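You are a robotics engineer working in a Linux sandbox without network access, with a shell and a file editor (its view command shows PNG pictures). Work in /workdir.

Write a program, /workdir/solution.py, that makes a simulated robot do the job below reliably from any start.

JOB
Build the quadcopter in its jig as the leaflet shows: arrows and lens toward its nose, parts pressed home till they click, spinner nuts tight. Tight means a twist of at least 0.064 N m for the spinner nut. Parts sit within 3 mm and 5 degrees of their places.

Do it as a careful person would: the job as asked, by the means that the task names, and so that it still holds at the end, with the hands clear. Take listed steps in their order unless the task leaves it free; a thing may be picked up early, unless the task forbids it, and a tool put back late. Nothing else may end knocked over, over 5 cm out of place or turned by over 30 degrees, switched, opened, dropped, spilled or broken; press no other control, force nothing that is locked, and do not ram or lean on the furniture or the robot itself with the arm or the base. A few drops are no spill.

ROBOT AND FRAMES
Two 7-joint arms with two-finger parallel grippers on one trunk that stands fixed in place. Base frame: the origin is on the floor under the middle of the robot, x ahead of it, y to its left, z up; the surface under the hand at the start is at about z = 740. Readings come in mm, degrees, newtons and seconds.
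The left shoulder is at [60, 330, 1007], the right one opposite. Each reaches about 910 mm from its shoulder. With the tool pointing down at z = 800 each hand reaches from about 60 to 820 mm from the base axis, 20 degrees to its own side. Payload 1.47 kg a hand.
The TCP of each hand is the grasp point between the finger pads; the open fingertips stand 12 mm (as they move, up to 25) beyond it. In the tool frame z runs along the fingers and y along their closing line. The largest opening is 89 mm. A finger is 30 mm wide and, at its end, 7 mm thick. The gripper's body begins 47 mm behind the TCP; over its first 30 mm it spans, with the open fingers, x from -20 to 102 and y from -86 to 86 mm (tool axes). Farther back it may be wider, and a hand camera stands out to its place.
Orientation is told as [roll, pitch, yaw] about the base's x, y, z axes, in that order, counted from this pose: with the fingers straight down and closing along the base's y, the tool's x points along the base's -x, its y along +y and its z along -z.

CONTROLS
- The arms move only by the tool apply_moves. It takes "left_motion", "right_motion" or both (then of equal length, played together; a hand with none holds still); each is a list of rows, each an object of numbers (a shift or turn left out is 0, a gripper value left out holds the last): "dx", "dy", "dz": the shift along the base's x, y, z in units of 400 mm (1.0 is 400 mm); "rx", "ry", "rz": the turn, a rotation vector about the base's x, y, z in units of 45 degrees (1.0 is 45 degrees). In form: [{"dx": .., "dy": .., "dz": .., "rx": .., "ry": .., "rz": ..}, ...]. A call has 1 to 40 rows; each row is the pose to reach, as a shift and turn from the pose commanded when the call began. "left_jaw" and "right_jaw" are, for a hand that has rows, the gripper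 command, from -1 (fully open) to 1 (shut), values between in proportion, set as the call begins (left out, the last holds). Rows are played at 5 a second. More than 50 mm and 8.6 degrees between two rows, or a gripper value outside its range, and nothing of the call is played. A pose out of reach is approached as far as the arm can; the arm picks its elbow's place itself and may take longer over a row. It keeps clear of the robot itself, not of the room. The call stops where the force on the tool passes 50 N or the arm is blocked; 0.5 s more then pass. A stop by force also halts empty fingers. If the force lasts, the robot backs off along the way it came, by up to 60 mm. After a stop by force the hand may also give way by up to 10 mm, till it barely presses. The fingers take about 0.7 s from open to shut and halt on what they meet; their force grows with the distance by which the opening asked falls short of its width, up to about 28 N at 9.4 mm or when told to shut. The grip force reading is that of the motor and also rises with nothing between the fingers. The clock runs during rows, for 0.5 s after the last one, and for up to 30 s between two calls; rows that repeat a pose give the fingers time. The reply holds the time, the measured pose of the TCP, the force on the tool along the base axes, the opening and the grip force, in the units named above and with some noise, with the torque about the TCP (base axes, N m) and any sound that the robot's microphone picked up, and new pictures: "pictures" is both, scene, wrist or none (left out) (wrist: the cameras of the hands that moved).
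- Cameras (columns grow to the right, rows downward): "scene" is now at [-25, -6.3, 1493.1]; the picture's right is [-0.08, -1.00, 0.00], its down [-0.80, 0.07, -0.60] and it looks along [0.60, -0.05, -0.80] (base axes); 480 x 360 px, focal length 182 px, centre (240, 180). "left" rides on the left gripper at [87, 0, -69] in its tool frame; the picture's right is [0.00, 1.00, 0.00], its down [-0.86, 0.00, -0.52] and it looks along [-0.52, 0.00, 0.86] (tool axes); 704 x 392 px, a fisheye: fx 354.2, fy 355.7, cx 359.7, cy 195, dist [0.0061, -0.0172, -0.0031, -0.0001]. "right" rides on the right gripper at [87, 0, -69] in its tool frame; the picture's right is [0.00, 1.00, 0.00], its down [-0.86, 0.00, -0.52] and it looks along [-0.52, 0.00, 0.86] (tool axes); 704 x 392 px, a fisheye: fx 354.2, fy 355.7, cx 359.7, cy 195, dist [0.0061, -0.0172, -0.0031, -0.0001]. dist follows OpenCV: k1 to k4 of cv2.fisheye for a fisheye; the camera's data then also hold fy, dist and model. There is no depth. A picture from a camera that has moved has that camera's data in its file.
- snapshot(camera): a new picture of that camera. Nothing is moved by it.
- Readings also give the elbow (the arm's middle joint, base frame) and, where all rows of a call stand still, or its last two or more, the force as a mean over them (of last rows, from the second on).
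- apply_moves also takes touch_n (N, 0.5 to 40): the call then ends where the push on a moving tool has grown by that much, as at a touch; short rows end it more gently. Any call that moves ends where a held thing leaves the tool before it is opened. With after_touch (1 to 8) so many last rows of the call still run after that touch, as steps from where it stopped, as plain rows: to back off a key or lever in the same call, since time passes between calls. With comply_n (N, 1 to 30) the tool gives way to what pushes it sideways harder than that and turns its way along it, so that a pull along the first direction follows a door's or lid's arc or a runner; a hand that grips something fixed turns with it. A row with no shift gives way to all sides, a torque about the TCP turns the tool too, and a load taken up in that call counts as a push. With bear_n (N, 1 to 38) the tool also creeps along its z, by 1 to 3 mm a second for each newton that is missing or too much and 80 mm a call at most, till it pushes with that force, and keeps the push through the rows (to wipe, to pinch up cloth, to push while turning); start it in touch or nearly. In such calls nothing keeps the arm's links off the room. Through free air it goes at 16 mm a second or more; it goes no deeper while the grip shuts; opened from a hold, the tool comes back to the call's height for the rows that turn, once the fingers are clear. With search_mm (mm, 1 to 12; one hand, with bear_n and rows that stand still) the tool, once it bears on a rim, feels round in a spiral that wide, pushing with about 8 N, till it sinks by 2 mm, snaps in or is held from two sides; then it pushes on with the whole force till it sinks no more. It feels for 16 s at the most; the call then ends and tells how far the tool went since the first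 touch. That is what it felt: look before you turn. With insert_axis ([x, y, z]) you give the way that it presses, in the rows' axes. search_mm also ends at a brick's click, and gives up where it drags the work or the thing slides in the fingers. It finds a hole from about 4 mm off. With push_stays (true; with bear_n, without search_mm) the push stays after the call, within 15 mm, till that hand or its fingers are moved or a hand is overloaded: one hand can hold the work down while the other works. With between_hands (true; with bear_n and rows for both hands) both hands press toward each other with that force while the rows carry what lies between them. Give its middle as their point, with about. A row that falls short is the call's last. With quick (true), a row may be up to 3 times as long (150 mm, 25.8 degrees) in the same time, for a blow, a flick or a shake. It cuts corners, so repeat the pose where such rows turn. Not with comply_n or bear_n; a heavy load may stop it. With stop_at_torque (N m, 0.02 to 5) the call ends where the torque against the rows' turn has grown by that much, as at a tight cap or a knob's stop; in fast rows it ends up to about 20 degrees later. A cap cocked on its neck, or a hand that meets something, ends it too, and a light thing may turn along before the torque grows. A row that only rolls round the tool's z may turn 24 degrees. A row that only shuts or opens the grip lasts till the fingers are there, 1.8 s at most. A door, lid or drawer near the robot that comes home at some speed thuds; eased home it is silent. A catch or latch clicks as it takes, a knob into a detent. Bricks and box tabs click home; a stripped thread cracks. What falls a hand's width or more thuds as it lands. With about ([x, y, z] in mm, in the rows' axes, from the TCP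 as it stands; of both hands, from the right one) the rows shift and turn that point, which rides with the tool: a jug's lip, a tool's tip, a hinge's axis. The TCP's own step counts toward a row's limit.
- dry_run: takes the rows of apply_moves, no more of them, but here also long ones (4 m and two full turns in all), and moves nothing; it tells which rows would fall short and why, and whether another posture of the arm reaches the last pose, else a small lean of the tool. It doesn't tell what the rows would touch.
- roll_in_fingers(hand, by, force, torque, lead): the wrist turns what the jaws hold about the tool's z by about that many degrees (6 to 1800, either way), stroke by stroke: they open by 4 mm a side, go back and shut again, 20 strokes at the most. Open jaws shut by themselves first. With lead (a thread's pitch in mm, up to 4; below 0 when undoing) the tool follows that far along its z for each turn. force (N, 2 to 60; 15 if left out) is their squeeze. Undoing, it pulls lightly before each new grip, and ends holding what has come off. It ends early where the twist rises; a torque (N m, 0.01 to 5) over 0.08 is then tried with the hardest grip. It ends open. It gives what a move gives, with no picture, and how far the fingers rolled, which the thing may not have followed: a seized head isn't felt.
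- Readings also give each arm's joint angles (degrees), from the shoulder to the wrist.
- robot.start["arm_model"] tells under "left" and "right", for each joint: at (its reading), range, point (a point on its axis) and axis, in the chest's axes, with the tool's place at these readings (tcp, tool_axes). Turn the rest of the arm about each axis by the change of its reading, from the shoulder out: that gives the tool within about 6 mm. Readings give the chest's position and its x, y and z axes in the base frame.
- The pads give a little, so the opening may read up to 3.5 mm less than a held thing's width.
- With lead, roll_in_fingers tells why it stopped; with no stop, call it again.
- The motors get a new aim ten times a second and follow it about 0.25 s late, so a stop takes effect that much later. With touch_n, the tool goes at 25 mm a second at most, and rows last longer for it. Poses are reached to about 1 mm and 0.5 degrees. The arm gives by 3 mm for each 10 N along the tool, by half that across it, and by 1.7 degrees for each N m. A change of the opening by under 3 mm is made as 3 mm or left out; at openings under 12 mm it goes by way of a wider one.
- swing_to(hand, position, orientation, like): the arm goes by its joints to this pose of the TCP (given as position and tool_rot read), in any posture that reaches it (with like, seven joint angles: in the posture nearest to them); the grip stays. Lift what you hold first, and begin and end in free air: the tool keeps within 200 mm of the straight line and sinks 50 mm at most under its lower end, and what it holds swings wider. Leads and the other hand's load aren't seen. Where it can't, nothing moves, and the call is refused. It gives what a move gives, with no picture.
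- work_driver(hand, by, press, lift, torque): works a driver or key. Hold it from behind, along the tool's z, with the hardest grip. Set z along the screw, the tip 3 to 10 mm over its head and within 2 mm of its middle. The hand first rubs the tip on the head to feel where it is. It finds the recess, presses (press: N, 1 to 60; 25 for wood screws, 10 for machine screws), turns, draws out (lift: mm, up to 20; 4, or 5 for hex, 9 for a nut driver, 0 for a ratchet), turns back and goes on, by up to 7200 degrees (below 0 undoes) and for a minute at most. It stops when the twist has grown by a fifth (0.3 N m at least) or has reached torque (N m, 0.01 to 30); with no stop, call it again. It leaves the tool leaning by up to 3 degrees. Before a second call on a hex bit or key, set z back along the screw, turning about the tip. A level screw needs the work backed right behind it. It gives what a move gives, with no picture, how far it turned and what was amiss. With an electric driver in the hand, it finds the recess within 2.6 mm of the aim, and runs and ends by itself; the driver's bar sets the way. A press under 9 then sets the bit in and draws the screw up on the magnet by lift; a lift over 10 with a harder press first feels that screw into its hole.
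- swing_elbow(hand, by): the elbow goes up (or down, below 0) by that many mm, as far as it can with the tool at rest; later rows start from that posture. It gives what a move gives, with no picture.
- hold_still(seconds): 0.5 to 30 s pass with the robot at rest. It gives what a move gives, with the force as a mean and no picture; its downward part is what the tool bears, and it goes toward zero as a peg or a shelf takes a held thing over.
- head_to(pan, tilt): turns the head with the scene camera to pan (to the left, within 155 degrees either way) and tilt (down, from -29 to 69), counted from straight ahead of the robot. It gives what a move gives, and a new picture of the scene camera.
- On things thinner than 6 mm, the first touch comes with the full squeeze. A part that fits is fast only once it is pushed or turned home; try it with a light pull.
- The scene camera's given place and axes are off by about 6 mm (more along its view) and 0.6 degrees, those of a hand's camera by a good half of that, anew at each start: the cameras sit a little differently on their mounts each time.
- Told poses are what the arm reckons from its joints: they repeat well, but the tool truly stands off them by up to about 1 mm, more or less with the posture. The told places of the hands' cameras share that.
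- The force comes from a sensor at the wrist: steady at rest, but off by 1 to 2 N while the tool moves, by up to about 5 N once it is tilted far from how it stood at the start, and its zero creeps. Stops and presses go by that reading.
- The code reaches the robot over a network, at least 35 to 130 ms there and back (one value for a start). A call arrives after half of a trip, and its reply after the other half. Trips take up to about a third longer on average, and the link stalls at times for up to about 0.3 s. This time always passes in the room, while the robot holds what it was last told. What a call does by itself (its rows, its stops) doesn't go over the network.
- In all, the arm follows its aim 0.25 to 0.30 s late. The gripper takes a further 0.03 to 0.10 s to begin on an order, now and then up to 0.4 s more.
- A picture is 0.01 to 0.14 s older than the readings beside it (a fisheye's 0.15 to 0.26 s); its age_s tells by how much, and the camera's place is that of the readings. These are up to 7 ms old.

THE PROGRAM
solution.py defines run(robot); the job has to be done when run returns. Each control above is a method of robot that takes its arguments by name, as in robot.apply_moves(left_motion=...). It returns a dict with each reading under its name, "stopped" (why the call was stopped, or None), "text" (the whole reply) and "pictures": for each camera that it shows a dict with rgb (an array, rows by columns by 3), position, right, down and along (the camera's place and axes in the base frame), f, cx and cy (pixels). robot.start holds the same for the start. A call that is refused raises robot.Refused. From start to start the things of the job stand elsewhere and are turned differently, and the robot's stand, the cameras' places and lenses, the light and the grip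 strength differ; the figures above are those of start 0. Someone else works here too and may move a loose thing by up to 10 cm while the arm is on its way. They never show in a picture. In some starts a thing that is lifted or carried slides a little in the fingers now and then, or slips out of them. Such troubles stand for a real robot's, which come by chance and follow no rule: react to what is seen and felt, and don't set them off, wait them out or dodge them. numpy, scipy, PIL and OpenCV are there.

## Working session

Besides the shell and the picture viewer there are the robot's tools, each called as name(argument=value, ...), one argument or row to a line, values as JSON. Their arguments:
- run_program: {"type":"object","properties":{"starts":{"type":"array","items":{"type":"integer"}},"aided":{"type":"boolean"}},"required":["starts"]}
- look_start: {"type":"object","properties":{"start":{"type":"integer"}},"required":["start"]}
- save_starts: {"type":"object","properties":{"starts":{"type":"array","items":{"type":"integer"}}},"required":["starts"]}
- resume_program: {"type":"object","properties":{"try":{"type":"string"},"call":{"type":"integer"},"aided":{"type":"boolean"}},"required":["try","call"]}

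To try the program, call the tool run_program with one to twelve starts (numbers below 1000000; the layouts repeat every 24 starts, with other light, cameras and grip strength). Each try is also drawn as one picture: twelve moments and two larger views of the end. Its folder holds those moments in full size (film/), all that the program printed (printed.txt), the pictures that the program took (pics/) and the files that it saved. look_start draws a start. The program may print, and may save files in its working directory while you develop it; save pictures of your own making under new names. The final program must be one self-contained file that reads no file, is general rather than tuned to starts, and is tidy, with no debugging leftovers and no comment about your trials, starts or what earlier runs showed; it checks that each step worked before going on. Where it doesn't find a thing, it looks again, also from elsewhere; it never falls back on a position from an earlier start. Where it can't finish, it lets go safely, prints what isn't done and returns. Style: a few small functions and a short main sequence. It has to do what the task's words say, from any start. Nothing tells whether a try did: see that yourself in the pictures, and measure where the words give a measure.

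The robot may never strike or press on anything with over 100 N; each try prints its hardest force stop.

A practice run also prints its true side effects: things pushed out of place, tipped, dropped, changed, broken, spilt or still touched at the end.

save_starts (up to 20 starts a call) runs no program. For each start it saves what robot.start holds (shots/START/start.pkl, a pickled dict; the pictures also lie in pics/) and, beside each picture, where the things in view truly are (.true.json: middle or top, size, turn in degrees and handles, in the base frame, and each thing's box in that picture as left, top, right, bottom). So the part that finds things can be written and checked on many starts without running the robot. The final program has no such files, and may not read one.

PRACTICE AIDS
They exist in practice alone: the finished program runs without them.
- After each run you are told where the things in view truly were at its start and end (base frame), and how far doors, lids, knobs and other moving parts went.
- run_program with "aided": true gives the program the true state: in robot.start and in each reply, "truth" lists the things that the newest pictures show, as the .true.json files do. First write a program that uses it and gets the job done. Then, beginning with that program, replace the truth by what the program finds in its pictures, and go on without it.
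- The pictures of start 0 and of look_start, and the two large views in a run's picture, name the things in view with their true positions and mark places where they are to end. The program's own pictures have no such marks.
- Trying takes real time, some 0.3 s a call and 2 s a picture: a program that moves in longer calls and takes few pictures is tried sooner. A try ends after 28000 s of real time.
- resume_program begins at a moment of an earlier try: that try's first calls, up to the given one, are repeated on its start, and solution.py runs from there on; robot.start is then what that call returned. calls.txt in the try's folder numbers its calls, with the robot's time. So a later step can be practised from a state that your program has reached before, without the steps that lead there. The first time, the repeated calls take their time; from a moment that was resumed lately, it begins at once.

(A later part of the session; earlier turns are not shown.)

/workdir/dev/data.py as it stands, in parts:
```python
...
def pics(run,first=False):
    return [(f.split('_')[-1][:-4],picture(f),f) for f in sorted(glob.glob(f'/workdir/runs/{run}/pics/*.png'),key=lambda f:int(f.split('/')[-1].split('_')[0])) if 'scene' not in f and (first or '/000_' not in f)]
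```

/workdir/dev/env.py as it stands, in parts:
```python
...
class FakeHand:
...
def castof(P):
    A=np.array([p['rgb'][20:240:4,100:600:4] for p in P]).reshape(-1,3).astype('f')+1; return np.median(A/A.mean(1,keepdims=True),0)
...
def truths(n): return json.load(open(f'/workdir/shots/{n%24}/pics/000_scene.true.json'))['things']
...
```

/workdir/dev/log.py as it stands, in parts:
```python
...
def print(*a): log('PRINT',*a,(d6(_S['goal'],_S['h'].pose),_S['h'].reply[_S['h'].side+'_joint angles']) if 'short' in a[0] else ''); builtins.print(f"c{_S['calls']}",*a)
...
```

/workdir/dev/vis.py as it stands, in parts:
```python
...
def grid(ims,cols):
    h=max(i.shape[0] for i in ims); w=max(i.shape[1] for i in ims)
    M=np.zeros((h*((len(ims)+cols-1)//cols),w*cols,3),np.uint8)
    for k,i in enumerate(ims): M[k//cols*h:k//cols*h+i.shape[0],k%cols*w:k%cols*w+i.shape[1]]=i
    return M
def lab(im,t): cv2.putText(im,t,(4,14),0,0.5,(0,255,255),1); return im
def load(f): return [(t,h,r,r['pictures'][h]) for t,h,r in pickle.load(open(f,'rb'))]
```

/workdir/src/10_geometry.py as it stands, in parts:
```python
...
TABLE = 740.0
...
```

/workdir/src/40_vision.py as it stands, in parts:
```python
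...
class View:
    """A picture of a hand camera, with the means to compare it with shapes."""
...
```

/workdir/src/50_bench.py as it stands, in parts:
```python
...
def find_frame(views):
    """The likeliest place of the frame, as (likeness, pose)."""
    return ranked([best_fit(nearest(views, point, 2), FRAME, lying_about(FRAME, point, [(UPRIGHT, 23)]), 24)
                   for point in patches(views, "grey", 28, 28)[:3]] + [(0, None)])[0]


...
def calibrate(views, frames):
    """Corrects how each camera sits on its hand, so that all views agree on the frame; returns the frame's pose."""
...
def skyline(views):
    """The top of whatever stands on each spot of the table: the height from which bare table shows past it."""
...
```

```bash
cd /workdir; cat src/80_build.py; cat dev/env.py dev/log.py dev/y1.py dev/res.sh dev/l dev/build.sh
```

```text
# ---------------------------------------------------------------- building

PUSHES, FIRM_PUSHES = (16, 20, 24), (20, 26, 32)
NUT_TORQUE, NUT_LEAD, NUT_WIDTH = 0.1, 0.8, 15.6
ATTEMPTS = 12


class Builder(Bench):
    """The steps of the work. Each raises a Setback where it fails, with the hand empty and clear."""

    def pick(self, part, move):
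        """Takes hold of a part, once a last look has shown it in its place; returns its pose in the tool's axes."""
        hand, grip, part.pose = move.hand, move.grip, move.start
        opening = self.terrain(hand, part).opening(part.pose @ grip, move.width)
        hand.grip(opening)
        self.travel(hand, part.pose @ grip @ shift(z=-STANDOFF))
        self.sight(part, hand.look())
        if distance(part.pose, move.start) > 4 or twist(part.pose, move.start) > 10:
            raise Setback("it has shifted")
        tool, part.lost = part.pose @ grip, True
        hand.settle(tool @ shift(z=-30))
        hand.feel(tool[:3, 3] - hand.pose[:3, 3], 5)
        least = move.width if abs(grip[0, 3]) < 12 or part.kind.supplied is not ON_RACK else 0
        if distance(hand.pose, tool) > 2.5 or not hand.close_on(least, move.width):
            hand.withdraw(opening)
            raise Setback("the fingers did not get hold of it")
        across, _, deeper = (inverse(tool) @ hand.pose)[:3, 3]
        part.lost, part.views = False, []
        return shift(-across, 0, -deeper) @ inverse(grip)

    def handle(self, part, move, finish):
        """Picks a part up and finishes the move with it. If that fails, the part is put back where it was."""
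        part.attempts.append(move)
        hand, hold = move.hand, self.pick(part, move)
        try:
            hand.move(raised(hand.aim, 25), pace=15)
            finish(part, move, hold)
            part.attempts.pop()
        except Setback:
            if hand.holding:
                self.put_back(part, move, hold)
            elif hand.dropped:
                part.pose, part.lost, part.tumbled = hand.pose @ hold, True, True
            hand.load = None
            raise

    def put_back(self, part, move, hold):
        hand, part.lost, part.tumbled = move.hand, True, True
        try:
            hand.move(raised(hand.aim, 25), pace=15)
            self.set_down(part, move._replace(end=move.start), hold)
        except Setback:
            if hand.holding:
                hand.feel(-hand.pose[2, 3] * UP + TABLE * UP)
                hand.withdraw(move.width + USUAL_PLAY)
            part.pose = hand.pose @ hold

    def set_down(self, part, move, hold):
        """Sets a held part down, and looks how it has come to rest."""
        hand, tool = move.hand, move.end @ inverse(hold)
        self.travel(hand, raised(tool, 20), part, hold)
        hand.feel(tool[:3, 3] - hand.pose[:3, 3] - 1.5 * UP, 3)
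        hand.grip(self.terrain(hand, part).opening(tool, move.width))
        part.pose, part.tumbled, part.lost = righted(move.end), True, True
        hand.withdraw()
        self.views = [hand.look()]
        views = self.seen_apart(self.views, part)
        score, pose = best_fit(views, part.shape, [part.pose], 4)
        if score > max(SURE, resting_fit(views, part.kind, part.core, part.rests([0]), 12)[0] - 0.1):
            part.pose, part.views, part.lost = pose, self.views, False

    def frame_seen(self, views, *hiding):
        """The pose of the frame as these views have it, which takes in the small errors of the arm and the camera."""
        fitted = [part for part in self.parts if part.seat is not None]
        return refine([view.without([*fitted, *hiding]) for view in views], FRAME, self.frame.pose, (1, 1, 0.2, 0.05, 0.05, 0.3))

    def in_hand(self, part, hand, view, hold):
        """Just how a held part sits in the fingers by this view. If it has slid, it is to be gripped anew."""
        shape, pose, axes = part.shape, hand.pose @ hold, hand.pose
        spin = 4 if part.kind.supplied is ON_RACK else 0.5
        if spin > 1:
            pose = scan([view], shape, [pose @ turn(z=a) for a in range(-24, 25, 4)], 0)[0][1]
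        firm = refine([view], shape, pose, (1.2, 0.7, 0.2, 0.3, 1, spin), axes)
        slides = [nudge(pose, shape.middle, (0, 0, z, 0, a, 0), axes) for z in (3.5, 5, 7, 10) for a in (-10, -5, 0, 5, 10)]
        score, rival = likeness([view], shape, firm)[0], scan([view], shape, slides, 1.2, axes[:3, :2].T)[0][0]
        if score < 0.5 * SURE or rival > score + 0.04 * len(part.attempts):
            raise Setback("it has slid in the fingers")
        return inverse(hand.pose) @ firm

    def fit(self, part, move, hold):
        """Brings a held part over its seat, lines it up by a picture, and presses it home."""
        hand, kind, seat = move.hand, part.kind, inverse(self.frame.pose) @ move.end
        self.travel(hand, raised(move.end, kind.entry + 12) @ inverse(hold), part, hold)
        view = hand.look()
        hold = self.in_hand(part, hand, view, hold)
        tool = self.frame_seen([view], Thing(part.shape, hand.pose @ hold)) @ seat @ inverse(hold)
        short = lambda: not hand.clicked and hand.pose[2, 3] - tool[2, 3] > 2.8
        hand.settle(raised(tool, kind.entry + 3))
        zero, hand.clicked = hand.force[2], False
        hand.feel(-(kind.entry + 4) * UP)
        if short():
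            hand.press([12], zero, search_mm=4)
        if not (short() or hand.clicked or part.shape is NUT):
            hand.press(PUSHES if kind.clicks else PUSHES[1:2], zero)
        if short() or (hand.dropped and not hand.clicked):
            raise Setback("it did not go into its seat")
        if not hand.clicked and hand.pose[2, 3] < tool[2, 3] - 6:
            self.offset_seen(part, seat, [hand.look()])
        hand.withdraw(self.terrain(hand, part).opening(tool, move.width))
        part.pose, part.seat = move.end, seat
        self.secure(part, hand)

    def secure(self, part, hand):
        """Sees to it that a part which is in its seat is fast there."""
        try:
            if part.shape is NUT:
                self.tighten(part)
            elif not hand.clicked and (not self.sits_home(part, hand) or part.kind.clicks):
                if not self.push_home(part) and not self.sits_home(part, hand):
                    raise Setback("it does not sit home")
        except Setback:
            part.seat, part.lost, part.tumbled = None, True, True
            raise

    def sits_home(self, part, hand):
        """Whether a part is seen all the way down in its seat. In doubt, a second view decides."""
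        views = [hand.look()]
        return self.offset_seen(part, part.seat, views) < 1.5 or \
            self.offset_seen(part, part.seat, views + self.gaze(part.middle, besides=views)) < 2

    def offset_seen(self, part, seat, views):
        """How far above its seat the views show a part."""
        seat = self.frame_seen(views) @ seat
        score, pose = best_fit(views, part.shape, [raised(seat, z) for z in (0, 2, 4, 7)], 1.2, (0.4, 0.4, 3, 1, 1, 2))
        if score < 0.7 * SURE:
            raise Setback("it is not to be seen in its seat")
        return pose[2, 3] - seat[2, 3]

    def take_stance(self, part, point, depth, width, rolls=(0,)):
        """Brings a hand over a fitted part, along a line through this point; returns the hand and its pose at work."""
        choices = []
        for hand in self.hands:
            poses, terrain = stances(hand, point, fingertips(width) - depth), self.terrain(hand, part)
            costs = np.mean([terrain.cost(hand.side, poses @ turn(z=roll), width) for roll in rolls], 0) + (lean(poses) / 4) ** 2
            choices.append((costs.min() + distance(hand.pose, part.pose) / 500, hand, poses[costs.argmin()]))
        cost, hand, tool = min(choices, key=lambda choice: choice[0])
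        if not np.isfinite(cost):
            raise Setback("no hand can get at it")
        hand.grip(width and width + 8)
        self.travel(hand, tool @ shift(z=-STANDOFF))
        tool = self.frame_seen([hand.look()]) @ inverse(self.frame.pose) @ tool
        hand.settle(tool @ shift(z=-18))
        return hand, tool

    def push_home(self, part):
        """Presses on a fitted part with the shut fingers; tells whether it clicked."""
        hand, _ = self.take_stance(part, carry(part.pose, part.shape.corners[:, 2].max() * UP), -3, 0)
        zero, hand.clicked = hand.force[2], False
        hand.feel(-35 * UP)
        hand.press(FIRM_PUSHES, zero)
        hand.withdraw()
        return hand.clicked

    def tighten(self, nut):
        """Screws a nut down its shaft until the twist has risen to the torque."""
        hand, tool = self.take_stance(nut, carry(nut.pose, 6.5 * UP), 4, NUT_WIDTH, range(-90, 91, 30))
        hand.settle(tool)
        tight = hand.screw(NUT_TORQUE, NUT_LEAD)
        hand.withdraw()
        if not tight:
            raise Setback("it did not come tight")

    def make_room(self, part):
        """Moves the nearest loose neighbour of a part out of the way."""
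        for other in sorted(self.others(part), key=lambda other: gap(other.points, part.points).min()):
            move = other.seat is None and gap(other.points, part.points).min() < 45 and self.plan_staging(other, LEVEL)
            if move:
                return self.handle(other, move, self.set_down)
        part.lost = True
        raise Setback("no way to grip it was found")

    def persist(self, part, step):
        """Repeats a step with a part until the step tells that it is done."""
        for _ in range(ATTEMPTS):
            try:
                for lost in [other for other in self.parts if other.lost]:
                    self.recover(lost)
                if step():
                    return
            except Setback as setback:
                print(f"Trying the {part.kind.name} again: {setback}.")
        raise Setback(f"the {part.kind.name} could not be fitted")

    def install(self, part, seat):
        """One move toward having the part in its seat; tells whether it is there."""
        if move := self.plan_fitting(part, seat):
            self.handle(part, move, self.fit)
        elif move := self.plan_staging(part, seat):
            self.handle(part, move, self.set_down)
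        else:
            self.make_room(part)
        return part.seat is not None

    def fetch_early(self, part):
        """Moves a part to the front if the parts that are fitted before it would keep the hands from it."""
        last = max(k for k, (name, _) in enumerate(SEATS) if name == part.kind.name)
        earlier = [Thing(KINDS[name].shape, self.frame.pose @ seat) for name, seat in SEATS[:last]]
        if gap(part.middle, self.frame.points) < 110 and not self.plan_staging(part, LEVEL, earlier):
            if move := self.plan_staging(part, LEVEL):
                self.handle(part, move, self.set_down)
        return True

    def build(self, step):
        """Does one step of the leaflet. Parts that lie on top of others go first, each to the nearest free seat."""
        free = list(step)
        while free:
            pairs = [(part, k) for part in self.parts for k, (name, _) in enumerate(free)
                     if part.seat is None and part.kind.name == name]
            part, k = min(pairs, key=lambda pair: distance(pair[0].pose, self.frame.pose @ free[pair[1]][1]) - 100 * pair[0].middle[2])
            seat = free.pop(k)[1]
            self.persist(part, lambda: self.install(part, seat))

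    def stand_down(self):
        """Takes the hands clear, and tells what is left to do."""
        for hand in self.hands:
            with suppress(Setback):
                hand.move(raised(hand.aim, 40))
        with suppress(Setback):
            self.go_home()
        left = Counter(name for name, _ in SEATS) - Counter(part.kind.name for part in self.parts if part.seat is not None)
        print(f"Not fitted: {', '.join(f'{n} x {name}' for name, n in left.items())}." if left else "The quadcopter is built.")


def run(robot):
    builder = Builder(robot)
    try:
        builder.get_bearings()
        builder.take_stock()
        for part in builder.parts:
            builder.persist(part, lambda: builder.fetch_early(part))
        for step in LEAFLET:
            builder.build(step)
    except Setback as setback:
        print(f"Stopped: {setback}.")
    builder.stand_down()
import sys,glob,time,pickle,json,os; sys.path.insert(0,'/workdir/dev')
os.environ['OPENBLAS_NUM_THREADS']='1'
for f in sorted(glob.glob('/workdir/src/*.py')): exec(compile(open(f).read(),f,'exec'))
cv2.setNumThreads(1)
from vis import grid,lab,load
from data import pics,picture
np.set_printoptions(precision=2,suppress=True,linewidth=200,legacy='1.25')
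class FakeHand:
    def __init__(s,side,mount=None): s.side=side; s.mount=np.eye(4) if mount is None else mount; s.lens=shift(86.7,0,-68.8)@turn(y=-31.14)@turn(z=90); s.cast=None; s.opening=89
def castof(P):
    A=np.array([p['rgb'][20:240:4,100:600:4] for p in P]).reshape(-1,3).astype('f')+1; return np.median(A/A.mean(1,keepdims=True),0)
def m6(M): return np.r_[M[:3,3],turn_between(np.eye(4),M)]
def draw(v,items,centre=None,w=120,h=120,sc=2,text=''):
    u,vv=v.pixels(np.eye(4),np.array(centre,float)) if centre is not None else (352,196)
    if centre is None: w,h=704,392
    M=np.array([[sc,0,sc*(w/2-u)],[0,sc,sc*(h/2-vv)]])
    im=cv2.warpAffine(np.ascontiguousarray(v.picture['rgb'][...,::-1]),M,(int(w*sc),int(h*sc)),flags=cv2.INTER_CUBIC)
    im=np.clip(im.astype('f')*max(1,210/max(30,np.percentile(im,99))),0,255).astype('u1')
    for sh,pose in items:
        for q in v.outline(sh,pose)[1]@M[:,:2].T+M[:,2]: cv2.circle(im,(int(q[0]*16),int(q[1]*16)),10,(255,255,0),-1,cv2.LINE_AA,4)
    return lab(im,text)
def truths(n): return json.load(open(f'/workdir/shots/{n%24}/pics/000_scene.true.json'))['things']
def runviews(run):
    """call -> function giving the View"""
    F={tuple(np.round(json.load(open(f))['position'],1)):f[:-5]+'.png' for f in sorted(glob.glob(f'/workdir/runs/{run}/pics/*.json')) if 'true' not in f}
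    K=np.array(list(F)); names=list(F.values()); out={}
    for c,s,meta,op,pose,mount,cast,lens in pickle.load(open(f'/workdir/runs/{run}/views.pkl','rb')):
        def make(s=s,meta=meta,op=op,pose=pose,mount=mount,cast=cast,lens=lens):
            h=FakeHand(s,mount); h.cast,h.lens,h.pose,h.opening=cast,lens,pose,op
            return View(h,dict(meta,rgb=picture(names[np.linalg.norm(K-meta['position'],axis=1).argmin()])['rgb']),op)
        out[c]=make
    return out
def state(run,call):
    c=max(k for k in [int(f.split('_')[-1][:-4]) for f in glob.glob(f'/workdir/runs/{run}/state_*')] if k<=call)
    d=pickle.load(open(f'/workdir/runs/{run}/state_{c}.pkl','rb')); b=Builder.__new__(Builder); b.hands=[]
    for side,(mount,cast,lens,load) in zip(SHOULDERS,d['hands']):
        h=FakeHand(side,mount); h.cast,h.lens=cast,lens; h.aim=h.pose=h.home=shift(*SHOULDERS[side])@shift(290)@OUTWARD; b.hands.append(h)
    b.frame,b.clutter,b.bounds,b.parts,b.views=Thing(FRAME,d['frame']),d['clutter'],d['bounds'],[],[]; b.fixtures=[b.frame,Thing(JIG,d['frame']),Thing(RACK,d['rack'])]
    for name,pose,seat,tumbled,lost in d['parts']:
        p=Thing(KINDS[name].shape,pose,KINDS[name]); p.seat,p.tumbled,p.lost=seat,tumbled,lost; b.parts.append(p)
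    return b
def terms(v,shape,pose):
    _,pixels,normals,colours,ends=v.outline(shape,pose); F=shape.faces(v.eye(pose)); sh=v.shows(pose,F[0])
    T=[(pixels,edge_map(normals),1+ends,0.5),(pixels+3.5*normals,colours,ends,-0.3),*(v.mirror_terms if shape is NUT else v.paint_terms)(shape,pose,*(c[sh] for c in F))]
    return np.array([w*(v.sample(v.maps,at,[np.broadcast_to(m,len(at))])*s).sum()/255/max(s.sum(),2) for at,m,s,w in T])


# ---- development logging (not part of the final program)
import pickle, time, traceback, builtins
np.set_printoptions(precision=1,suppress=True,linewidth=200)
_F=open('log.txt','w'); _S=dict(clock=0,calls=0,pics=0,t0=time.time(),truth=[],b=None); _V=[]; _T={}
def log(*a): _F.write(f"[{_S['clock']:.0f}s c{_S['calls']}] "+' '.join(str(x) for x in a)+'\n'); _F.flush()
def print(*a): log('PRINT',*a,(d6(_S['goal'],_S['h'].pose),_S['h'].reply[_S['h'].side+'_joint angles']) if 'short' in a[0] else ''); builtins.print(f"c{_S['calls']}",*a)
def m6(M): return np.r_[M[:3,3],turn_between(np.eye(4),M)].round(1)
def d6(a,b): return np.r_[b[:3,3]-a[:3,3],turn_between(a,b)].round(1)
def pdesc(p): return f"{p.kind.name}@{p.middle.round(1) if p.pose is not None else None} tilt{angle(p.pose[:3,2],UP) if p.pose is not None else 0:.0f}"
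def tr(p,at=None):
    at=p.middle if at is None else at
    T=[t for t in _S['truth'] if p.kind.name in t['name'] and 'whip' not in t['name']]
    if not T: return ''
    t=min(T,key=lambda t:np.linalg.norm(at-t['centre'])); return f"truth{np.array(t['centre'])} yaw{t['yaw']} tilt{t['tilt']}"
import functools
def wrap(cls,name,before=None,after=None):
    f=getattr(cls,name) if cls else globals()[name]
    @functools.wraps(f)
    def g(*a,**k):
        if before: before(*a,**k)
        r=f(*a,**k)
        if after: after(r,*a,**k)
        return r
    if cls: setattr(cls,name,g)
    else: globals()[name]=g
def _note(r,h,reply):
    _S['clock']=reply['clock']; _S['calls']+=1
    if reply.get('truth') and reply.get('pictures'): _S['truth']=reply['truth']
    if reply.get('pictures'): _S['pics']+=1
    if h.stopped and 'changed by as much' not in h.stopped: log('  STOP',h.side,h.stopped.partition(': ')[2][:60] or h.stopped[:60],h.pose[:3,3],h.force,h.opening)
    if reply.get('heard'): log('  heard',reply['heard'])
wrap(Hand,'note',after=_note)
def hs(h): return f"{h.pose[:3,3]} F{h.force} w{h.opening}"
wrap(Hand,'feel',after=lambda r,h,*a,**k:log('  feel',r,hs(h)))
wrap(Hand,'press',after=lambda r,h,*a,**k:log('  press',a,k,h.clicked,_S.get('f'),hs(h)))
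def _play(r,h,*a,**k):
    if k.get('bear_n',0)>8: _S['f']=(round(k['bear_n']),h.force[2])
wrap(Hand,'play',after=_play)
wrap(Hand,'close_on',after=lambda r,h,l,w:log('  close',r,w,hs(h)))
wrap(Hand,'screw',before=lambda h,*a:log('  screw from',hs(h),'lean',lean(h.pose).round()),after=lambda r,h,*a:log('  screw',r,hs(h),h.reply[h.side+'_moment'],h.reply['text'].partition('fingers rolled')[2][:30].replace('\n',' ')))
wrap(Hand,'settle',before=lambda h,g:_S.update(goal=g,h=h))
def _look(v,h): _V.append((_S['calls'],h.side,v.picture,h.opening,h.pose,h.mount,h.cast,h.lens)); _T[_S['calls']]=h.reply.get('truth')
wrap(Hand,'look',after=_look)
def _st(b):
    pickle.dump(dict(frame=b.frame.pose,rack=b.fixtures[2].pose,clutter=b.clutter,bounds=b.bounds,hands=[(h.mount,h.cast,h.lens,h.load) for h in b.hands],parts=[(p.kind.name,p.pose,p.seat,p.tumbled,p.lost) for p in b.parts]),open(f"state_{_S['calls']-2}.pkl",'wb'))
wrap(Builder,'install',before=lambda b,p,s:(_st(b),log('INSTALL',pdesc(p),'seat',s[:3,3],'call',_S['calls']-2)))
wrap(Builder,'handle',before=lambda b,p,m,f:log(' move',f.__name__,pdesc(p),m.hand.side,f'lean {lean(m.start@m.grip):.0f}>{lean(m.end@m.grip):.0f} w{m.width:.0f} cost{m.cost:.1f} end',m.end[:3,3],f'tilt{angle(m.end[:3,2],UP):.0f} tip',carry(m.grip,fingertips(m.width)*UP)))
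wrap(Bench,'sight',before=lambda b,p,v:_S.update(p0=p.pose),after=lambda r,b,p,v:log('  sight',d6(_S['p0'],p.pose),f'{likeness([v],p.shape,p.pose)[0]:.2f}',pdesc(p),tr(p)))
wrap(None,'scan',after=lambda r,*a,**k:_S.update(sc=r[0][0]))
wrap(Builder,'in_hand',after=lambda r,b,p,h,v,hold:log('  in hand',d6(hold,r),f'{likeness([v],p.shape,h.pose@r)[0]:.2f} rival {_S["sc"]:.2f}',carry(h.pose@r,p.shape.middle),tr(p,h.pose[:3,3])))
wrap(Builder,'frame_seen',after=lambda r,b,*a:log('  frame',d6(b.frame.pose,r)))
wrap(Builder,'offset_seen',after=lambda r,b,p,s,v:log(f'  offset {r:.1f} {likeness(v,p.shape,p.pose)[0]:.2f}',p.middle,tr(p)))
wrap(Hand,'withdraw',before=lambda h,*a:log('  withdraw; from aim',(h.pose[:3,3]-_S.get('goal',h.pose)[:3,3])))
wrap(None,'resting_fit',after=lambda r,*a,**k:_S.update(rf=r))
wrap(Bench,'examine',after=lambda r,b,p,pt,_:log('  examine',r,pdesc(p) if r else (p.kind.name,pt),f"{_S['rf'][0]:.2f}",tr(p,pt)))
wrap(Bench,'map_table',after=lambda r,b,f:log('frame',m6(b.frame.pose),'rack',m6(inverse(b.frame.pose)@b.fixtures[2].pose),[m6(h.mount) for h in b.hands]))
wrap(Builder,'set_down',after=lambda r,b,p,m,h:log('  set',not p.lost,pdesc(p),f'{likeness(b.views,p.shape,p.pose)[0]:.2f} rival {_S["rf"][0]:.2f}',tr(p)))
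wrap(Builder,'push_home',before=lambda b,p:log(' push home'))
wrap(Builder,'__init__',after=lambda r,b,robot:_S.update(b=b))
def resume(robot,path):
    d=pickle.load(open(path,'rb')); b=Builder.__new__(Builder); b.hands=[]; _S['b']=b
    for side,(mount,cast,lens,load) in zip(SHOULDERS,d['hands']):
        h=Hand.__new__(Hand); h.robot,h.side,h.aim,h.mount,h.cast,h.lens,h.load=robot,side,LEVEL,mount,cast,lens,None
        h.clicked=False; h.note(robot.start); h.home=shift(*SHOULDERS[side])@shift(290)@OUTWARD; b.hands.append(h)
    b.frame,b.clutter,b.bounds,b.parts,b.views=Thing(FRAME,d['frame']),d['clutter'],d['bounds'],[],[]; b.fixtures=[b.frame,Thing(JIG,d['frame']),Thing(RACK,d['rack'])]
    for name,pose,seat,tumbled,lost in d['parts']:
        p=Thing(KINDS[name].shape,pose,KINDS[name]); p.seat,p.tumbled,p.lost=seat,tumbled,lost; b.parts.append(p)
    _S['calls']=int(path.split('_')[-1][:-4])+2
    return b
_run=run
def run(robot):
    try:
        if robot.start['clock']>5:
            b=resume(robot,RESUME)
            for step in LEAFLET:
                b.build([(n,s) for n,s in step if not any(p.seat is not None and p.kind.name==n and distance(p.seat,s)<1 for p in b.parts)])
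            b.stand_down()
        else: _run(robot)
    except Exception:
        log(traceback.format_exc()); builtins.print(traceback.format_exc()[-120:])
    log('END real',round(time.time()-_S['t0']),'cpu',round(time.process_time()),'pics',_S['pics'])
    pickle.dump([(c,s,{k:v for k,v in p.items() if k!='rgb'},*r) for c,s,p,*r in _V],open('views.pkl','wb')); pickle.dump(_T,open('truth.pkl','wb'))
VERBOSE=False
class Spy:
    def __init__(s,r): s.r=r; s.Refused=r.Refused; s.start=r.start
    def __getattr__(s,n):
        f=getattr(s.r,n)
        def g(**k):
            side=k.get('hand') or ('left' if 'left_motion' in k else 'right')
            try: r=f(**k)
            except s.Refused as e: log('  REFUSED',n,str(e)[:200],np.round(k.get('position',0)),np.round(k.get('like',0))); raise
            q=np.array(r[side+'_joint angles'])
            if VERBOSE or (n=='swing_to' and abs(q-k['like']).max()>25): log('   ',n,len(k.get(side+'_motion',[])),np.round(r[side+'_position']),q.round(),np.round(k.get('like',0)),np.round(r[side+'_elbow']))
            return r
        return g
_run2=run
def run(robot): _run2(Spy(robot))

def _run(robot):
    b=Builder(robot); b.get_bearings(); b.take_stock()
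    b.build([LEAFLET[0][3]]); b.build([LEAFLET[-2][3]]); 
    def screw(h,torque,lead):
        log('SCREW call',_S['calls']-2)
        for by,tq in ((360,0.07),(360,0.1),(360,0.1),(360,0.1),(360,0.1)):
            r=h.robot.roll_in_fingers(hand=h.side,by=by,force=15,torque=tq,lead=lead); h.note(r); h.aim=h.pose
            log('  roll',hs(h),r[h.side+'_joint angles'],r[h.side+'_moment'],r['text'].partition('fingers rolled')[2][:130].replace('\n',' '))
            if h.stopped: return 'torque asked' in h.stopped
    Hand.screw=screw
    global ATTEMPTS; ATTEMPTS=4
    try: b.build([LEAFLET[-1][3]])
    except Setback: pass
    for p in []:
        for k in range(3):
            if 'prop' in p.kind.name and abs(p.pose[2,2])<.5: b.persist(p,lambda:b.handle(p,b.plan_staging(p,LEVEL),b.set_down) or True)
    b.stand_down()
#!/bin/bash
# res.sh run call [python line] : builds a solution that resumes from that state
cd /workdir; python - "$1" "$2" "$3" <<'P' > /tmp/res.py
import sys,base64
d=open(f'runs/{sys.argv[1]}/state_{sys.argv[2]}.pkl','rb').read()
print("import base64\nRESUME='state_%s.pkl'\nopen(RESUME,'wb').write(base64.b64decode(%r))"%(sys.argv[2],base64.b64encode(d)))
print(sys.argv[3])
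P
dev/build.sh dev/log.py /tmp/res.py
#!/bin/bash
/workdir/dev/lg "$@" | grep -v "\] frame \[\|withdraw\|close True\|INSTALL" 
#!/bin/bash
# build.sh [extra files...] : concatenates src and the given dev files into solution.py
cd /workdir; cat src/*.py "$@" > solution.py; python -c "import ast;ast.parse(open('solution.py').read())"; wc -l solution.py
```

```bash
cd /workdir; cat dev/u1.py dev/data.py dev/vis.py dev/sub.py; ls runs; ls runs/036_start0; dev/l 036_start0 330 420 200
```

```text
exec(open('/workdir/dev/env.py').read())
for n in map(int,sys.argv[1:]):
    t0=time.time(); P=pics(f'016_start{n}'); H={s:FakeHand(s) for s in('left','right')}
    for s,h in H.items(): h.cast=castof([p for t,p,f in P if t==s]).astype('f')
    V=[View(H[s],p,89) for s,p,f in P]
    F={h:find_frame([v for v in V if v.hand is h])[1] for h in H.values()}
    fr=calibrate(V,F); V=[View(H[s],p,89) for s,p,f in P]
    things=[Thing(FRAME,fr),Thing(JIG,fr)]
    s,rk=find_rack([v.without(things) for v in V],fr); rack=Thing(RACK,rk)
    sky=skyline(V); sky=sky[gap(sky,np.vstack([t.points for t in things+[rack]]))>12]; tall=sky[sky[:,2]>TABLE+70]
    line=f'{n}: rack {s:.2f} {m6(inverse(fr)@rk)[[0,1,5]].round()} '; T=truths(n)
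    for name in ['deck','battery','speed controller','flight controller','receiver','antenna','motor','pink propeller','green propeller','camera','puck','nut']:
        kind=KINDS[name]; need=sum(a==name for a,_ in SEATS); line+=f' {name[:4]} '
        for rnd in range(2):
            if need<=0: break
            W=[v.without(things+([] if 'prop' in name else [rack])) for v in V]; Cn=candidates(W,kind,kind.supplied)
            for s,p in Cn[:need+2]:
                W=[v.without(things) for v in nearest(V,p[:3,3])]; s=likeness(W,kind.shape,p)[0]; th=Thing(kind.shape,p,kind)
                ok=min([np.linalg.norm(np.array(t['centre'])-th.middle) for t in T if name in t['name']],default=-1)
                line+='' if s<0.1 else f"{'' if need>0 else '/'}{int(s*100)}{'?' if ok<0 else '' if ok<4 else '~' if ok<9 else 'x'},"
                if need<=0: break
                if s>0.35: things.append(th); need-=1
    print(line,round(time.time()-t0))
    0 and pickle.dump((fr,rk,sky,[(t.kind.name,t.pose) for t in things[2:]]),open(f'/workdir/dev/world_{n}.pkl','wb'))
import json,glob,cv2,numpy as np,pickle
def picture(png):
    p=json.load(open(png[:-4]+'.json')); p={k:(np.array(v) if isinstance(v,list) else v) for k,v in p.items()}
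    p['rgb']=np.ascontiguousarray(cv2.imread(png)[...,::-1]); return p
def pics(run,first=False):
    return [(f.split('_')[-1][:-4],picture(f),f) for f in sorted(glob.glob(f'/workdir/runs/{run}/pics/*.png'),key=lambda f:int(f.split('/')[-1].split('_')[0])) if 'scene' not in f and (first or '/000_' not in f)]
import numpy as np,cv2,pickle
def proj(p,X):
    X=np.asarray(X,float)-p['position']; x=X@p['right']; y=X@p['down']; z=X@p['along']
    r=np.hypot(x,y)+1e-12; t=np.arctan2(r,z); k=p['dist']; t2=t*t
    td=t*(1+t2*(k[0]+t2*(k[1]+t2*(k[2]+t2*k[3]))))
    return np.stack([p['cx']+p['f']*td*x/r,p['cy']+p['fy']*td*y/r],-1)
def crop(p,X,w,h,sc):
    u,v=proj(p,X); M=np.array([[sc,0,sc*(w/2-u)],[0,sc,sc*(h/2-v)]])
    return cv2.warpAffine(np.ascontiguousarray(p['rgb'][...,::-1]),M,(int(w*sc),int(h*sc)),flags=cv2.INTER_CUBIC)
def grid(ims,cols):
    h=max(i.shape[0] for i in ims); w=max(i.shape[1] for i in ims)
    M=np.zeros((h*((len(ims)+cols-1)//cols),w*cols,3),np.uint8)
    for k,i in enumerate(ims): M[k//cols*h:k//cols*h+i.shape[0],k%cols*w:k%cols*w+i.shape[1]]=i
    return M
def lab(im,t): cv2.putText(im,t,(4,14),0,0.5,(0,255,255),1); return im
def load(f): return [(t,h,r,r['pictures'][h]) for t,h,r in pickle.load(open(f,'rb'))]
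def sub(f,a,b):
    import glob
    f=glob.glob(f'/workdir/src/{f}*')[0] if f[0].isdigit() else f
    s=open(f).read(); assert s.count(a)>=1,(f,a); open(f,'w').write(s.replace(a,b))
002_start1
004_start1
005_start1
006_start1
007_start1
008_start1
009_start0
009_start1
009_start2
009_start3
010_start1
011_start1
012_start1
013_start1
014_start1
015_start1
016_start0
016_start1
016_start10
016_start11
016_start2
016_start3
016_start4
016_start5
016_start6
016_start7
016_start8
016_start9
017_start1
018_start1
019_start1
020_start1
021_start1
022_start1
023_start1
024_start1
025_start1
026_start1
027_start1
028_start1
029_start1
030_start1
031_start1
032_start1
033_start0
033_start2
033_start3
033_start4
034_start0
034_start3
035_start0
035_start3
036_start0
036_start1
calls.txt
film
film.png
log.txt
pics
printed.txt
solution.py
state_107.pkl
state_136.pkl
state_160.pkl
state_183.pkl
state_199.pkl
state_214.pkl
state_241.pkl
state_271.pkl
state_289.pkl
state_314.pkl
state_89.pkl
truth.pkl
views.pkl
c332] feel True [681.6 44.4 830.3] F[0.2 0.4 0.6] w15.1
c334] press ([12], np.float64(-0.4)) {'search_mm': 4} False (12, np.float64(8.0)) [681 46 827.8] F[0 -0.6 0.3] w15.1
c347] SCREW call 345
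c348] roll [681.3 44.6 828.8] F[0 0.5 -0.3] w24.4 [23.2, 52.3, 2.5, 61.8, -2.3, 66.0, 0.7] [-0.09, 0.0, -0.01] : 360.0 strokes: 4
c349] roll [681.4 44.2 830.6] F[0 0.4 -0.3] w24.4 [23.1, 52.6, 2.9, 61.0, -2.8, 66.8, 0.8] [-0.07, -0.01, 0.0] : 360.0 strokes: 4
c350] STOP left the grip shut on nothing [682 44.9 839.2] [-0.1 0.8 0.2] 0.0
c350] roll [682 44.9 839.2] F[-0.1 0.8 0.2] w0.0 [24.2, 52.2, 1.1, 60.1, -1.5, 68.1, 10.4] [-0.08, -0.03, 0.0] : 170.0 strokes: 2 stopped: the grip shut on nothing
c351] PRINT Trying the nut again: it did not come tight 
c357] PRINT Not fitted: 3 x motor, 1 x speed controller, 1 x flight controller, 1 x receiver, 1 x camera, 1 x deck, 1 x puck, 1 x antenna, 1 x battery, 1 x pink propeller, 2 x green propeller, 4 x nut
c357] END real 534 cpu 141 pics 62
```

```bash
cd /workdir; cat > dev/u7.py <<'E'
exec(open('/workdir/dev/env.py').read())
ims=[]
for n in map(int,sys.argv[1:]):
    t0=time.time(); P=pics(f'016_start{n}'); H={s:FakeHand(s) for s in('left','right')}
    for s,h in H.items(): h.cast=castof([p for t,p,f in P if t==s]).astype('f')
    V=[View(H[s],p,89) for s,p,f in P]
    F={h:find_frame([v for v in V if v.hand is h])[1] for h in H.values()}
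    fr=calibrate(V,F); V=[View(H[s],p,89) for s,p,f in P]
    sky=skyline(V); pickle.dump(sky,open(f'/workdir/dev/sky_{n}.pkl','wb'))
    im=np.zeros((130,215),np.uint8)
    im[((1000-sky[:,0])/6).astype(int),((600-sky[:,1])/6).astype(int)]=np.clip((sky[:,2]-TABLE)*2,0,255)
    im=cv2.resize(cv2.applyColorMap(im,cv2.COLORMAP_TURBO),None,fx=2.4,fy=2.4,interpolation=cv2.INTER_NEAREST)
    for t in truths(n):
        cv2.circle(im,(int((600-t['centre'][1])*.4),int((1000-t['centre'][0])*.4)),2,(255,255,255),-1)
    ims.append(lab(im,f'{n} {len(V)} views'))
cv2.imwrite('/workdir/v/a.png',grid(ims,3))
E
rm -f v/a.png; time python dev/u7.py 0 1 2 3 4 5 6 7 8
```

```text
real	2m3.446s
user	2m0.804s
sys	0m2.563s
```

View /workdir/v/a.png

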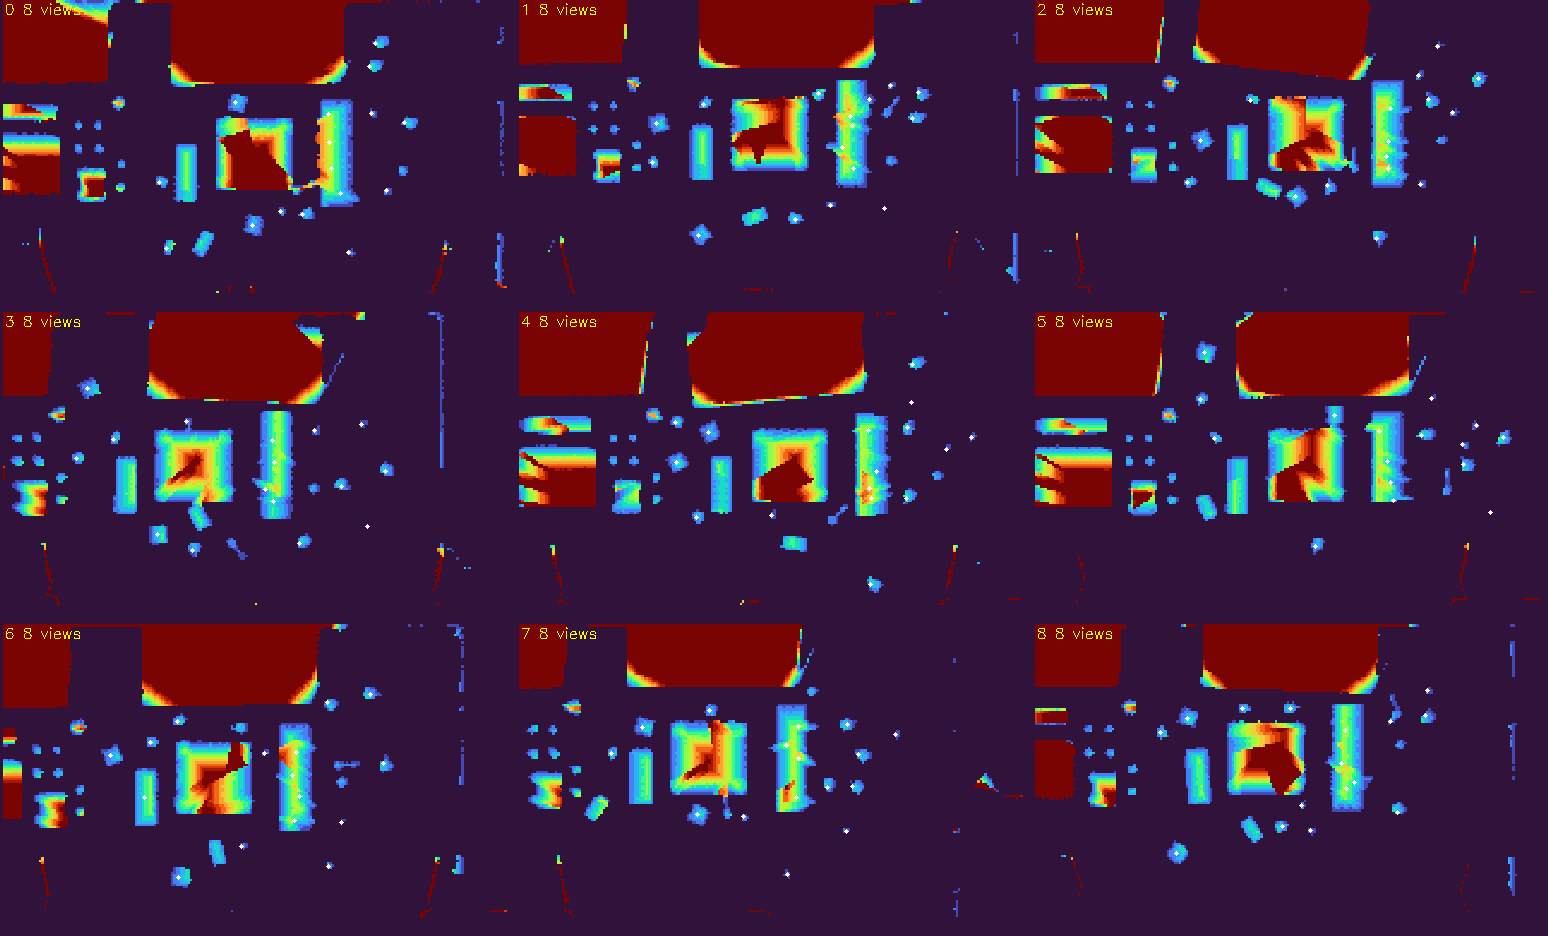

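```bash
cd /workdir; python - <<'E'
exec(open('/workdir/dev/env.py').read())
P=pics('016_start1')
cv2.imwrite('v/a.png',grid([cv2.resize(cv2.imread('shots/1/pics/000_scene.png'),(704,528))[60:452]]+[cv2.imread(P[k][2]) for k in (1,2,5)],2))
print([ (t['name'],t['centre'],t['size']) for t in truths(1)])
E
```

```text
[('green propeller', [579.0, -243.0, 753.0], [89.0, 13.0, 8.0]), ('pink propeller', [686.0, -240.0, 750.0], [89.0, 13.0, 8.0]), ('green propeller', [632.0, -215.0, 750.0], [89.0, 13.0, 8.0]), ('pink propeller', [710.0, -235.0, 760.0], [89.0, 13.0, 8.0]), ('speed controller', [691.0, 248.0, 744.0], [40.0, 40.0, 8.0]), ('brushless motor', [452.0, -98.0, 752.0], [24.0, 24.0, 36.0]), ('spinner nut', [479.0, -322.0, 748.0], [16.0, 16.0, 19.0]), ('brushless motor', [768.0, -407.0, 752.0], [24.0, 24.0, 36.0]), ('spinner nut', [487.0, -185.0, 748.0], [16.0, 16.0, 19.0]), ('brushless motor', [766.0, -157.0, 752.0], [24.0, 24.0, 36.0]), ('spinner nut', [787.0, -335.0, 748.0], [16.0, 16.0, 19.0]), ('brushless motor', [705.0, -390.0, 752.0], [24.0, 24.0, 36.0]), ('spinner nut', [751.0, -283.0, 748.0], [16.0, 16.0, 19.0]), ('flight controller', [412.0, 143.0, 744.0], [40.0, 40.0, 8.0]), ('nose camera', [740.0, 131.0, 750.0], [19.0, 27.0, 21.0]), ('radio receiver', [593.0, 260.0, 749.0], [18.0, 22.0, 18.0])]
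```

View /workdir/v/a.png

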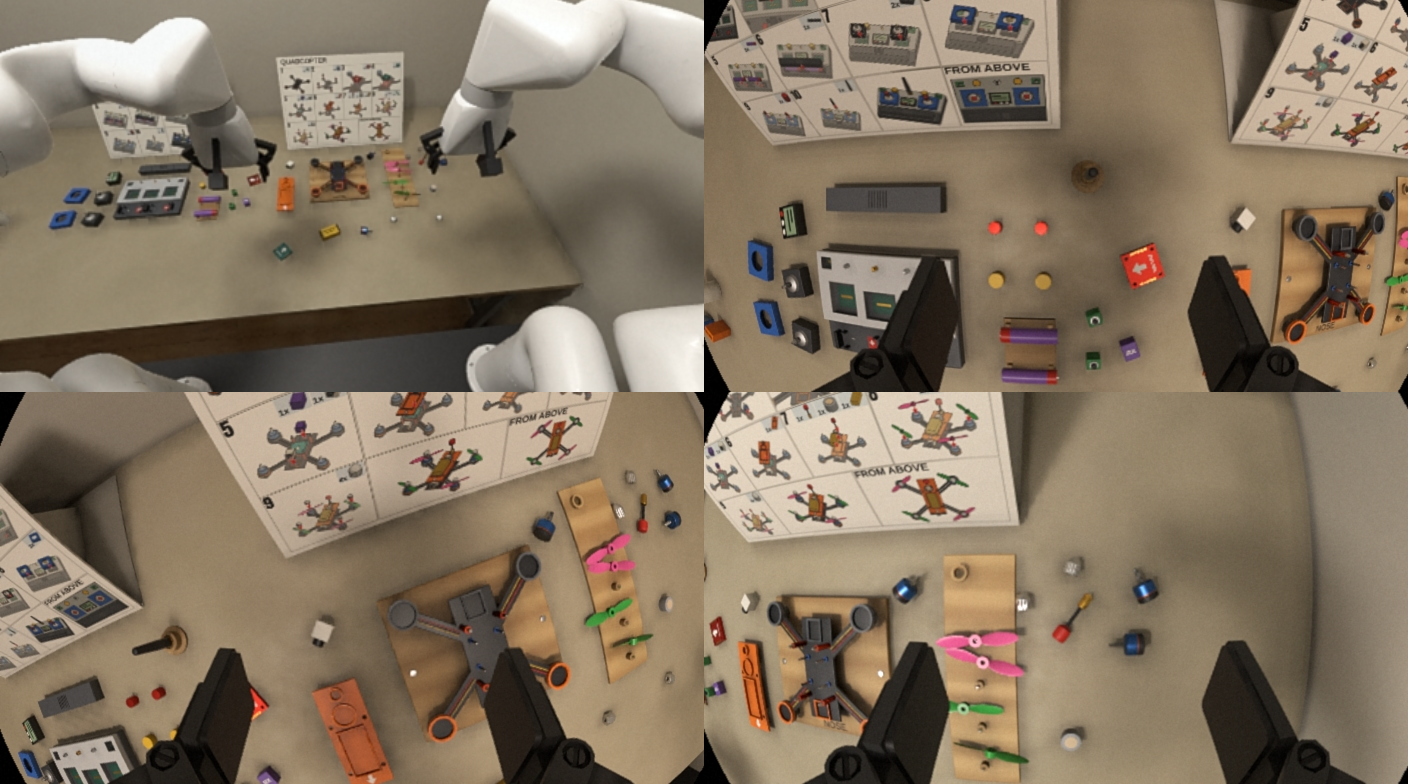

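```bash
cd /workdir; wc -l dev/u[2-6].py; for f in dev/u2.py dev/u3.py; do echo "# $f"; cut -c1-220 $f; done; python - <<'E'
import pickle
for n in (0,1): 
    w=pickle.load(open(f'/workdir/dev/world_{n}.pkl','rb')); print(len(w[2]),[a for a,b in w[3]])
E
```

```text
  11 dev/u2.py
   8 dev/u3.py
  32 dev/u4.py
  18 dev/u5.py
  10 dev/u6.py
  79 total
# dev/u2.py
exec(open('/workdir/dev/env.py').read())
ims=[]
for n in map(int,sys.argv[2:]):
    P=pics(f'016_start{n}'); fr,M=pickle.load(open(f'dev/cal_{n}.pkl','rb')); H={s:FakeHand(s,M[s]) for s in('left','right')}
    for s,h in H.items(): h.cast=castof([p for t,p,f in P if t==s]).astype('f')
    V=[View(H[s],p,89) for s,p,f in P]; fr,rk,sky,parts=pickle.load(open(f'dev/world_{n}.pkl','rb')); kind=KINDS[sys.argv[1]]
    things=[Thing(FRAME,fr),Thing(JIG,fr)]+[Thing(KINDS[k].shape,p) for k,p in parts if k not in ('nut',kind.name)]
    W=[v.without(things) for v in V]; Cn=candidates(W,kind,sky[sky[:,2]>TABLE+70],False)
    for s,p in (Cn+Cn)[:10]:
        c=carry(p,kind.shape.middle); ims.append(draw(nearest(W,c)[0],[(kind.shape,p)],c,56,56,2.5,f'{s:.2f} {c[0]:.0f},{c[1]:.0f}'))
cv2.imwrite('v/a.png',grid(ims,10))
# dev/u3.py
exec(open('/workdir/dev/env.py').read())
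for n in range(12):
    P=pics(f'016_start{n}'); fr,M=pickle.load(open(f'dev/cal_{n}.pkl','rb')); H={s:FakeHand(s,M[s]) for s in('left','right')}
    for s,h in H.items(): h.cast=castof([p for t,p,f in P if t==s]).astype('f')
    V=[View(H[s],p,89) for s,p,f in P]; things=[Thing(FRAME,fr),Thing(JIG,fr)]
    s,rk=find_rack([v.without(things) for v in V],fr); print(n,round(s,2),m6(inverse(fr)@rk)[[0,1,5]],end='; ')
    if n==0:
        cv2.imwrite('v/a.png',grid([cv2.resize((V[k].picture['rgb'][...,::-1]*np.where(V[k].plain,1,.4)[...,None]).astype('u1'),None,fx=.66,fy=.66) for k in (0,3,4,5,6,7)],3))
2754 ['deck', 'battery', 'speed controller', 'flight controller', 'receiver', 'antenna', 'motor', 'motor', 'motor', 'motor', 'pink propeller', 'pink propeller', 'green propeller', 'green propeller', 'camera', 'puck', 'nut', 'nut', 'nut', 'nut']
1798 ['deck', 'battery', 'speed controller', 'flight controller', 'receiver', 'antenna', 'motor', 'motor', 'motor', 'motor', 'pink propeller', 'pink propeller', 'green propeller', 'green propeller', 'camera', 'puck', 'nut', 'nut', 'nut', 'nut']
```

```bash
cd /workdir; cut -c1-260 dev/u4.py
```

```text
exec(open('/workdir/dev/env.py').read())
def world(n):
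    b=Bench.__new__(Bench); b.hands=[FakeHand(s) for s in SHOULDERS]
    for h in b.hands: h.home=shift(*SHOULDERS[h.side])@shift(290)@OUTWARD; h.aim=h.pose=h.home
    fr,rk,sky,parts=pickle.load(open(f'dev/world_{n}.pkl','rb'))
    b.parts=[Thing(KINDS[k].shape,p,KINDS[k]) for k,p in parts]; b.frame=Thing(FRAME,fr); b.rack=Thing(RACK,fr@shift(-4,205)); b.clutter=sky; b.claim(*b.fixtures,*b.parts)
    area = np.vstack([thing.middle + box(200, 200, 0) for thing in b.parts]); b.bounds=np.vstack([area, b.frame.middle + box(500, 1140, 0)])
    return b
def desc(m,p):
    return f"{m.hand.side[0]}{lean(m.start@m.grip):.0f}>{lean(m.end@m.grip):.0f}w{m.width:.0f}c{m.cost:.1f}"
for n in map(int,sys.argv[1:]):
    b=world(n); t0=time.time(); line=f'{n}:'
    for step in LEAFLET:
        free=list(step)
        for part in sorted([p for p in b.parts if p.kind.name in [a for a,_ in step]],key=lambda p:-round(p.middle[2])):
            c=[k for k,(a,s) in enumerate(free) if a==part.kind.name]
            if not c: continue
            seat=free.pop(min(c,key=lambda k:distance(b.frame.pose@free[k][1],part.pose)))[1]; line+=f' {part.kind.name[:3]}:'
            for k in range(3):
                m=b.plan_fitting(part,seat); fit=m is not None
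                m=m or b.plan_staging(part,seat)
                if m is None: line+=f'NONE{part.middle.round()}'; break
                line+=desc(m,part)+('' if fit else f'/{np.degrees(np.arccos(m.end[2,2])):.0f},')
                try:
                    h=m.hand; h.opening=m.width+9; h.aim=h.home; line+='_%d'%len(plan_route(h,b.terrain(h),m.start@m.grip@shift(z=-45),np.zeros((0,3)))[1])
                    h.opening=m.width; h.aim=raised(m.start@m.grip,30); line+='%d'%len(plan_route(h,b.terrain(h,part),raised(m.end@m.grip,part.kind.entry+10),carry(inverse(m.grip),part.shape.surface[::4]))[1])
                except Setback: line+='NOROUTE'
                part.pose=m.end
                if 0.7<m.end[2,2]<0.999: part.pose=shift(*m.end[:2,3],TABLE)@turn(z=heading(m.end[:3,0]))
                if fit: break
            part.seat=seat; part.pose=b.frame.pose@seat
    print(line,round(time.time()-t0),flush=True)
```

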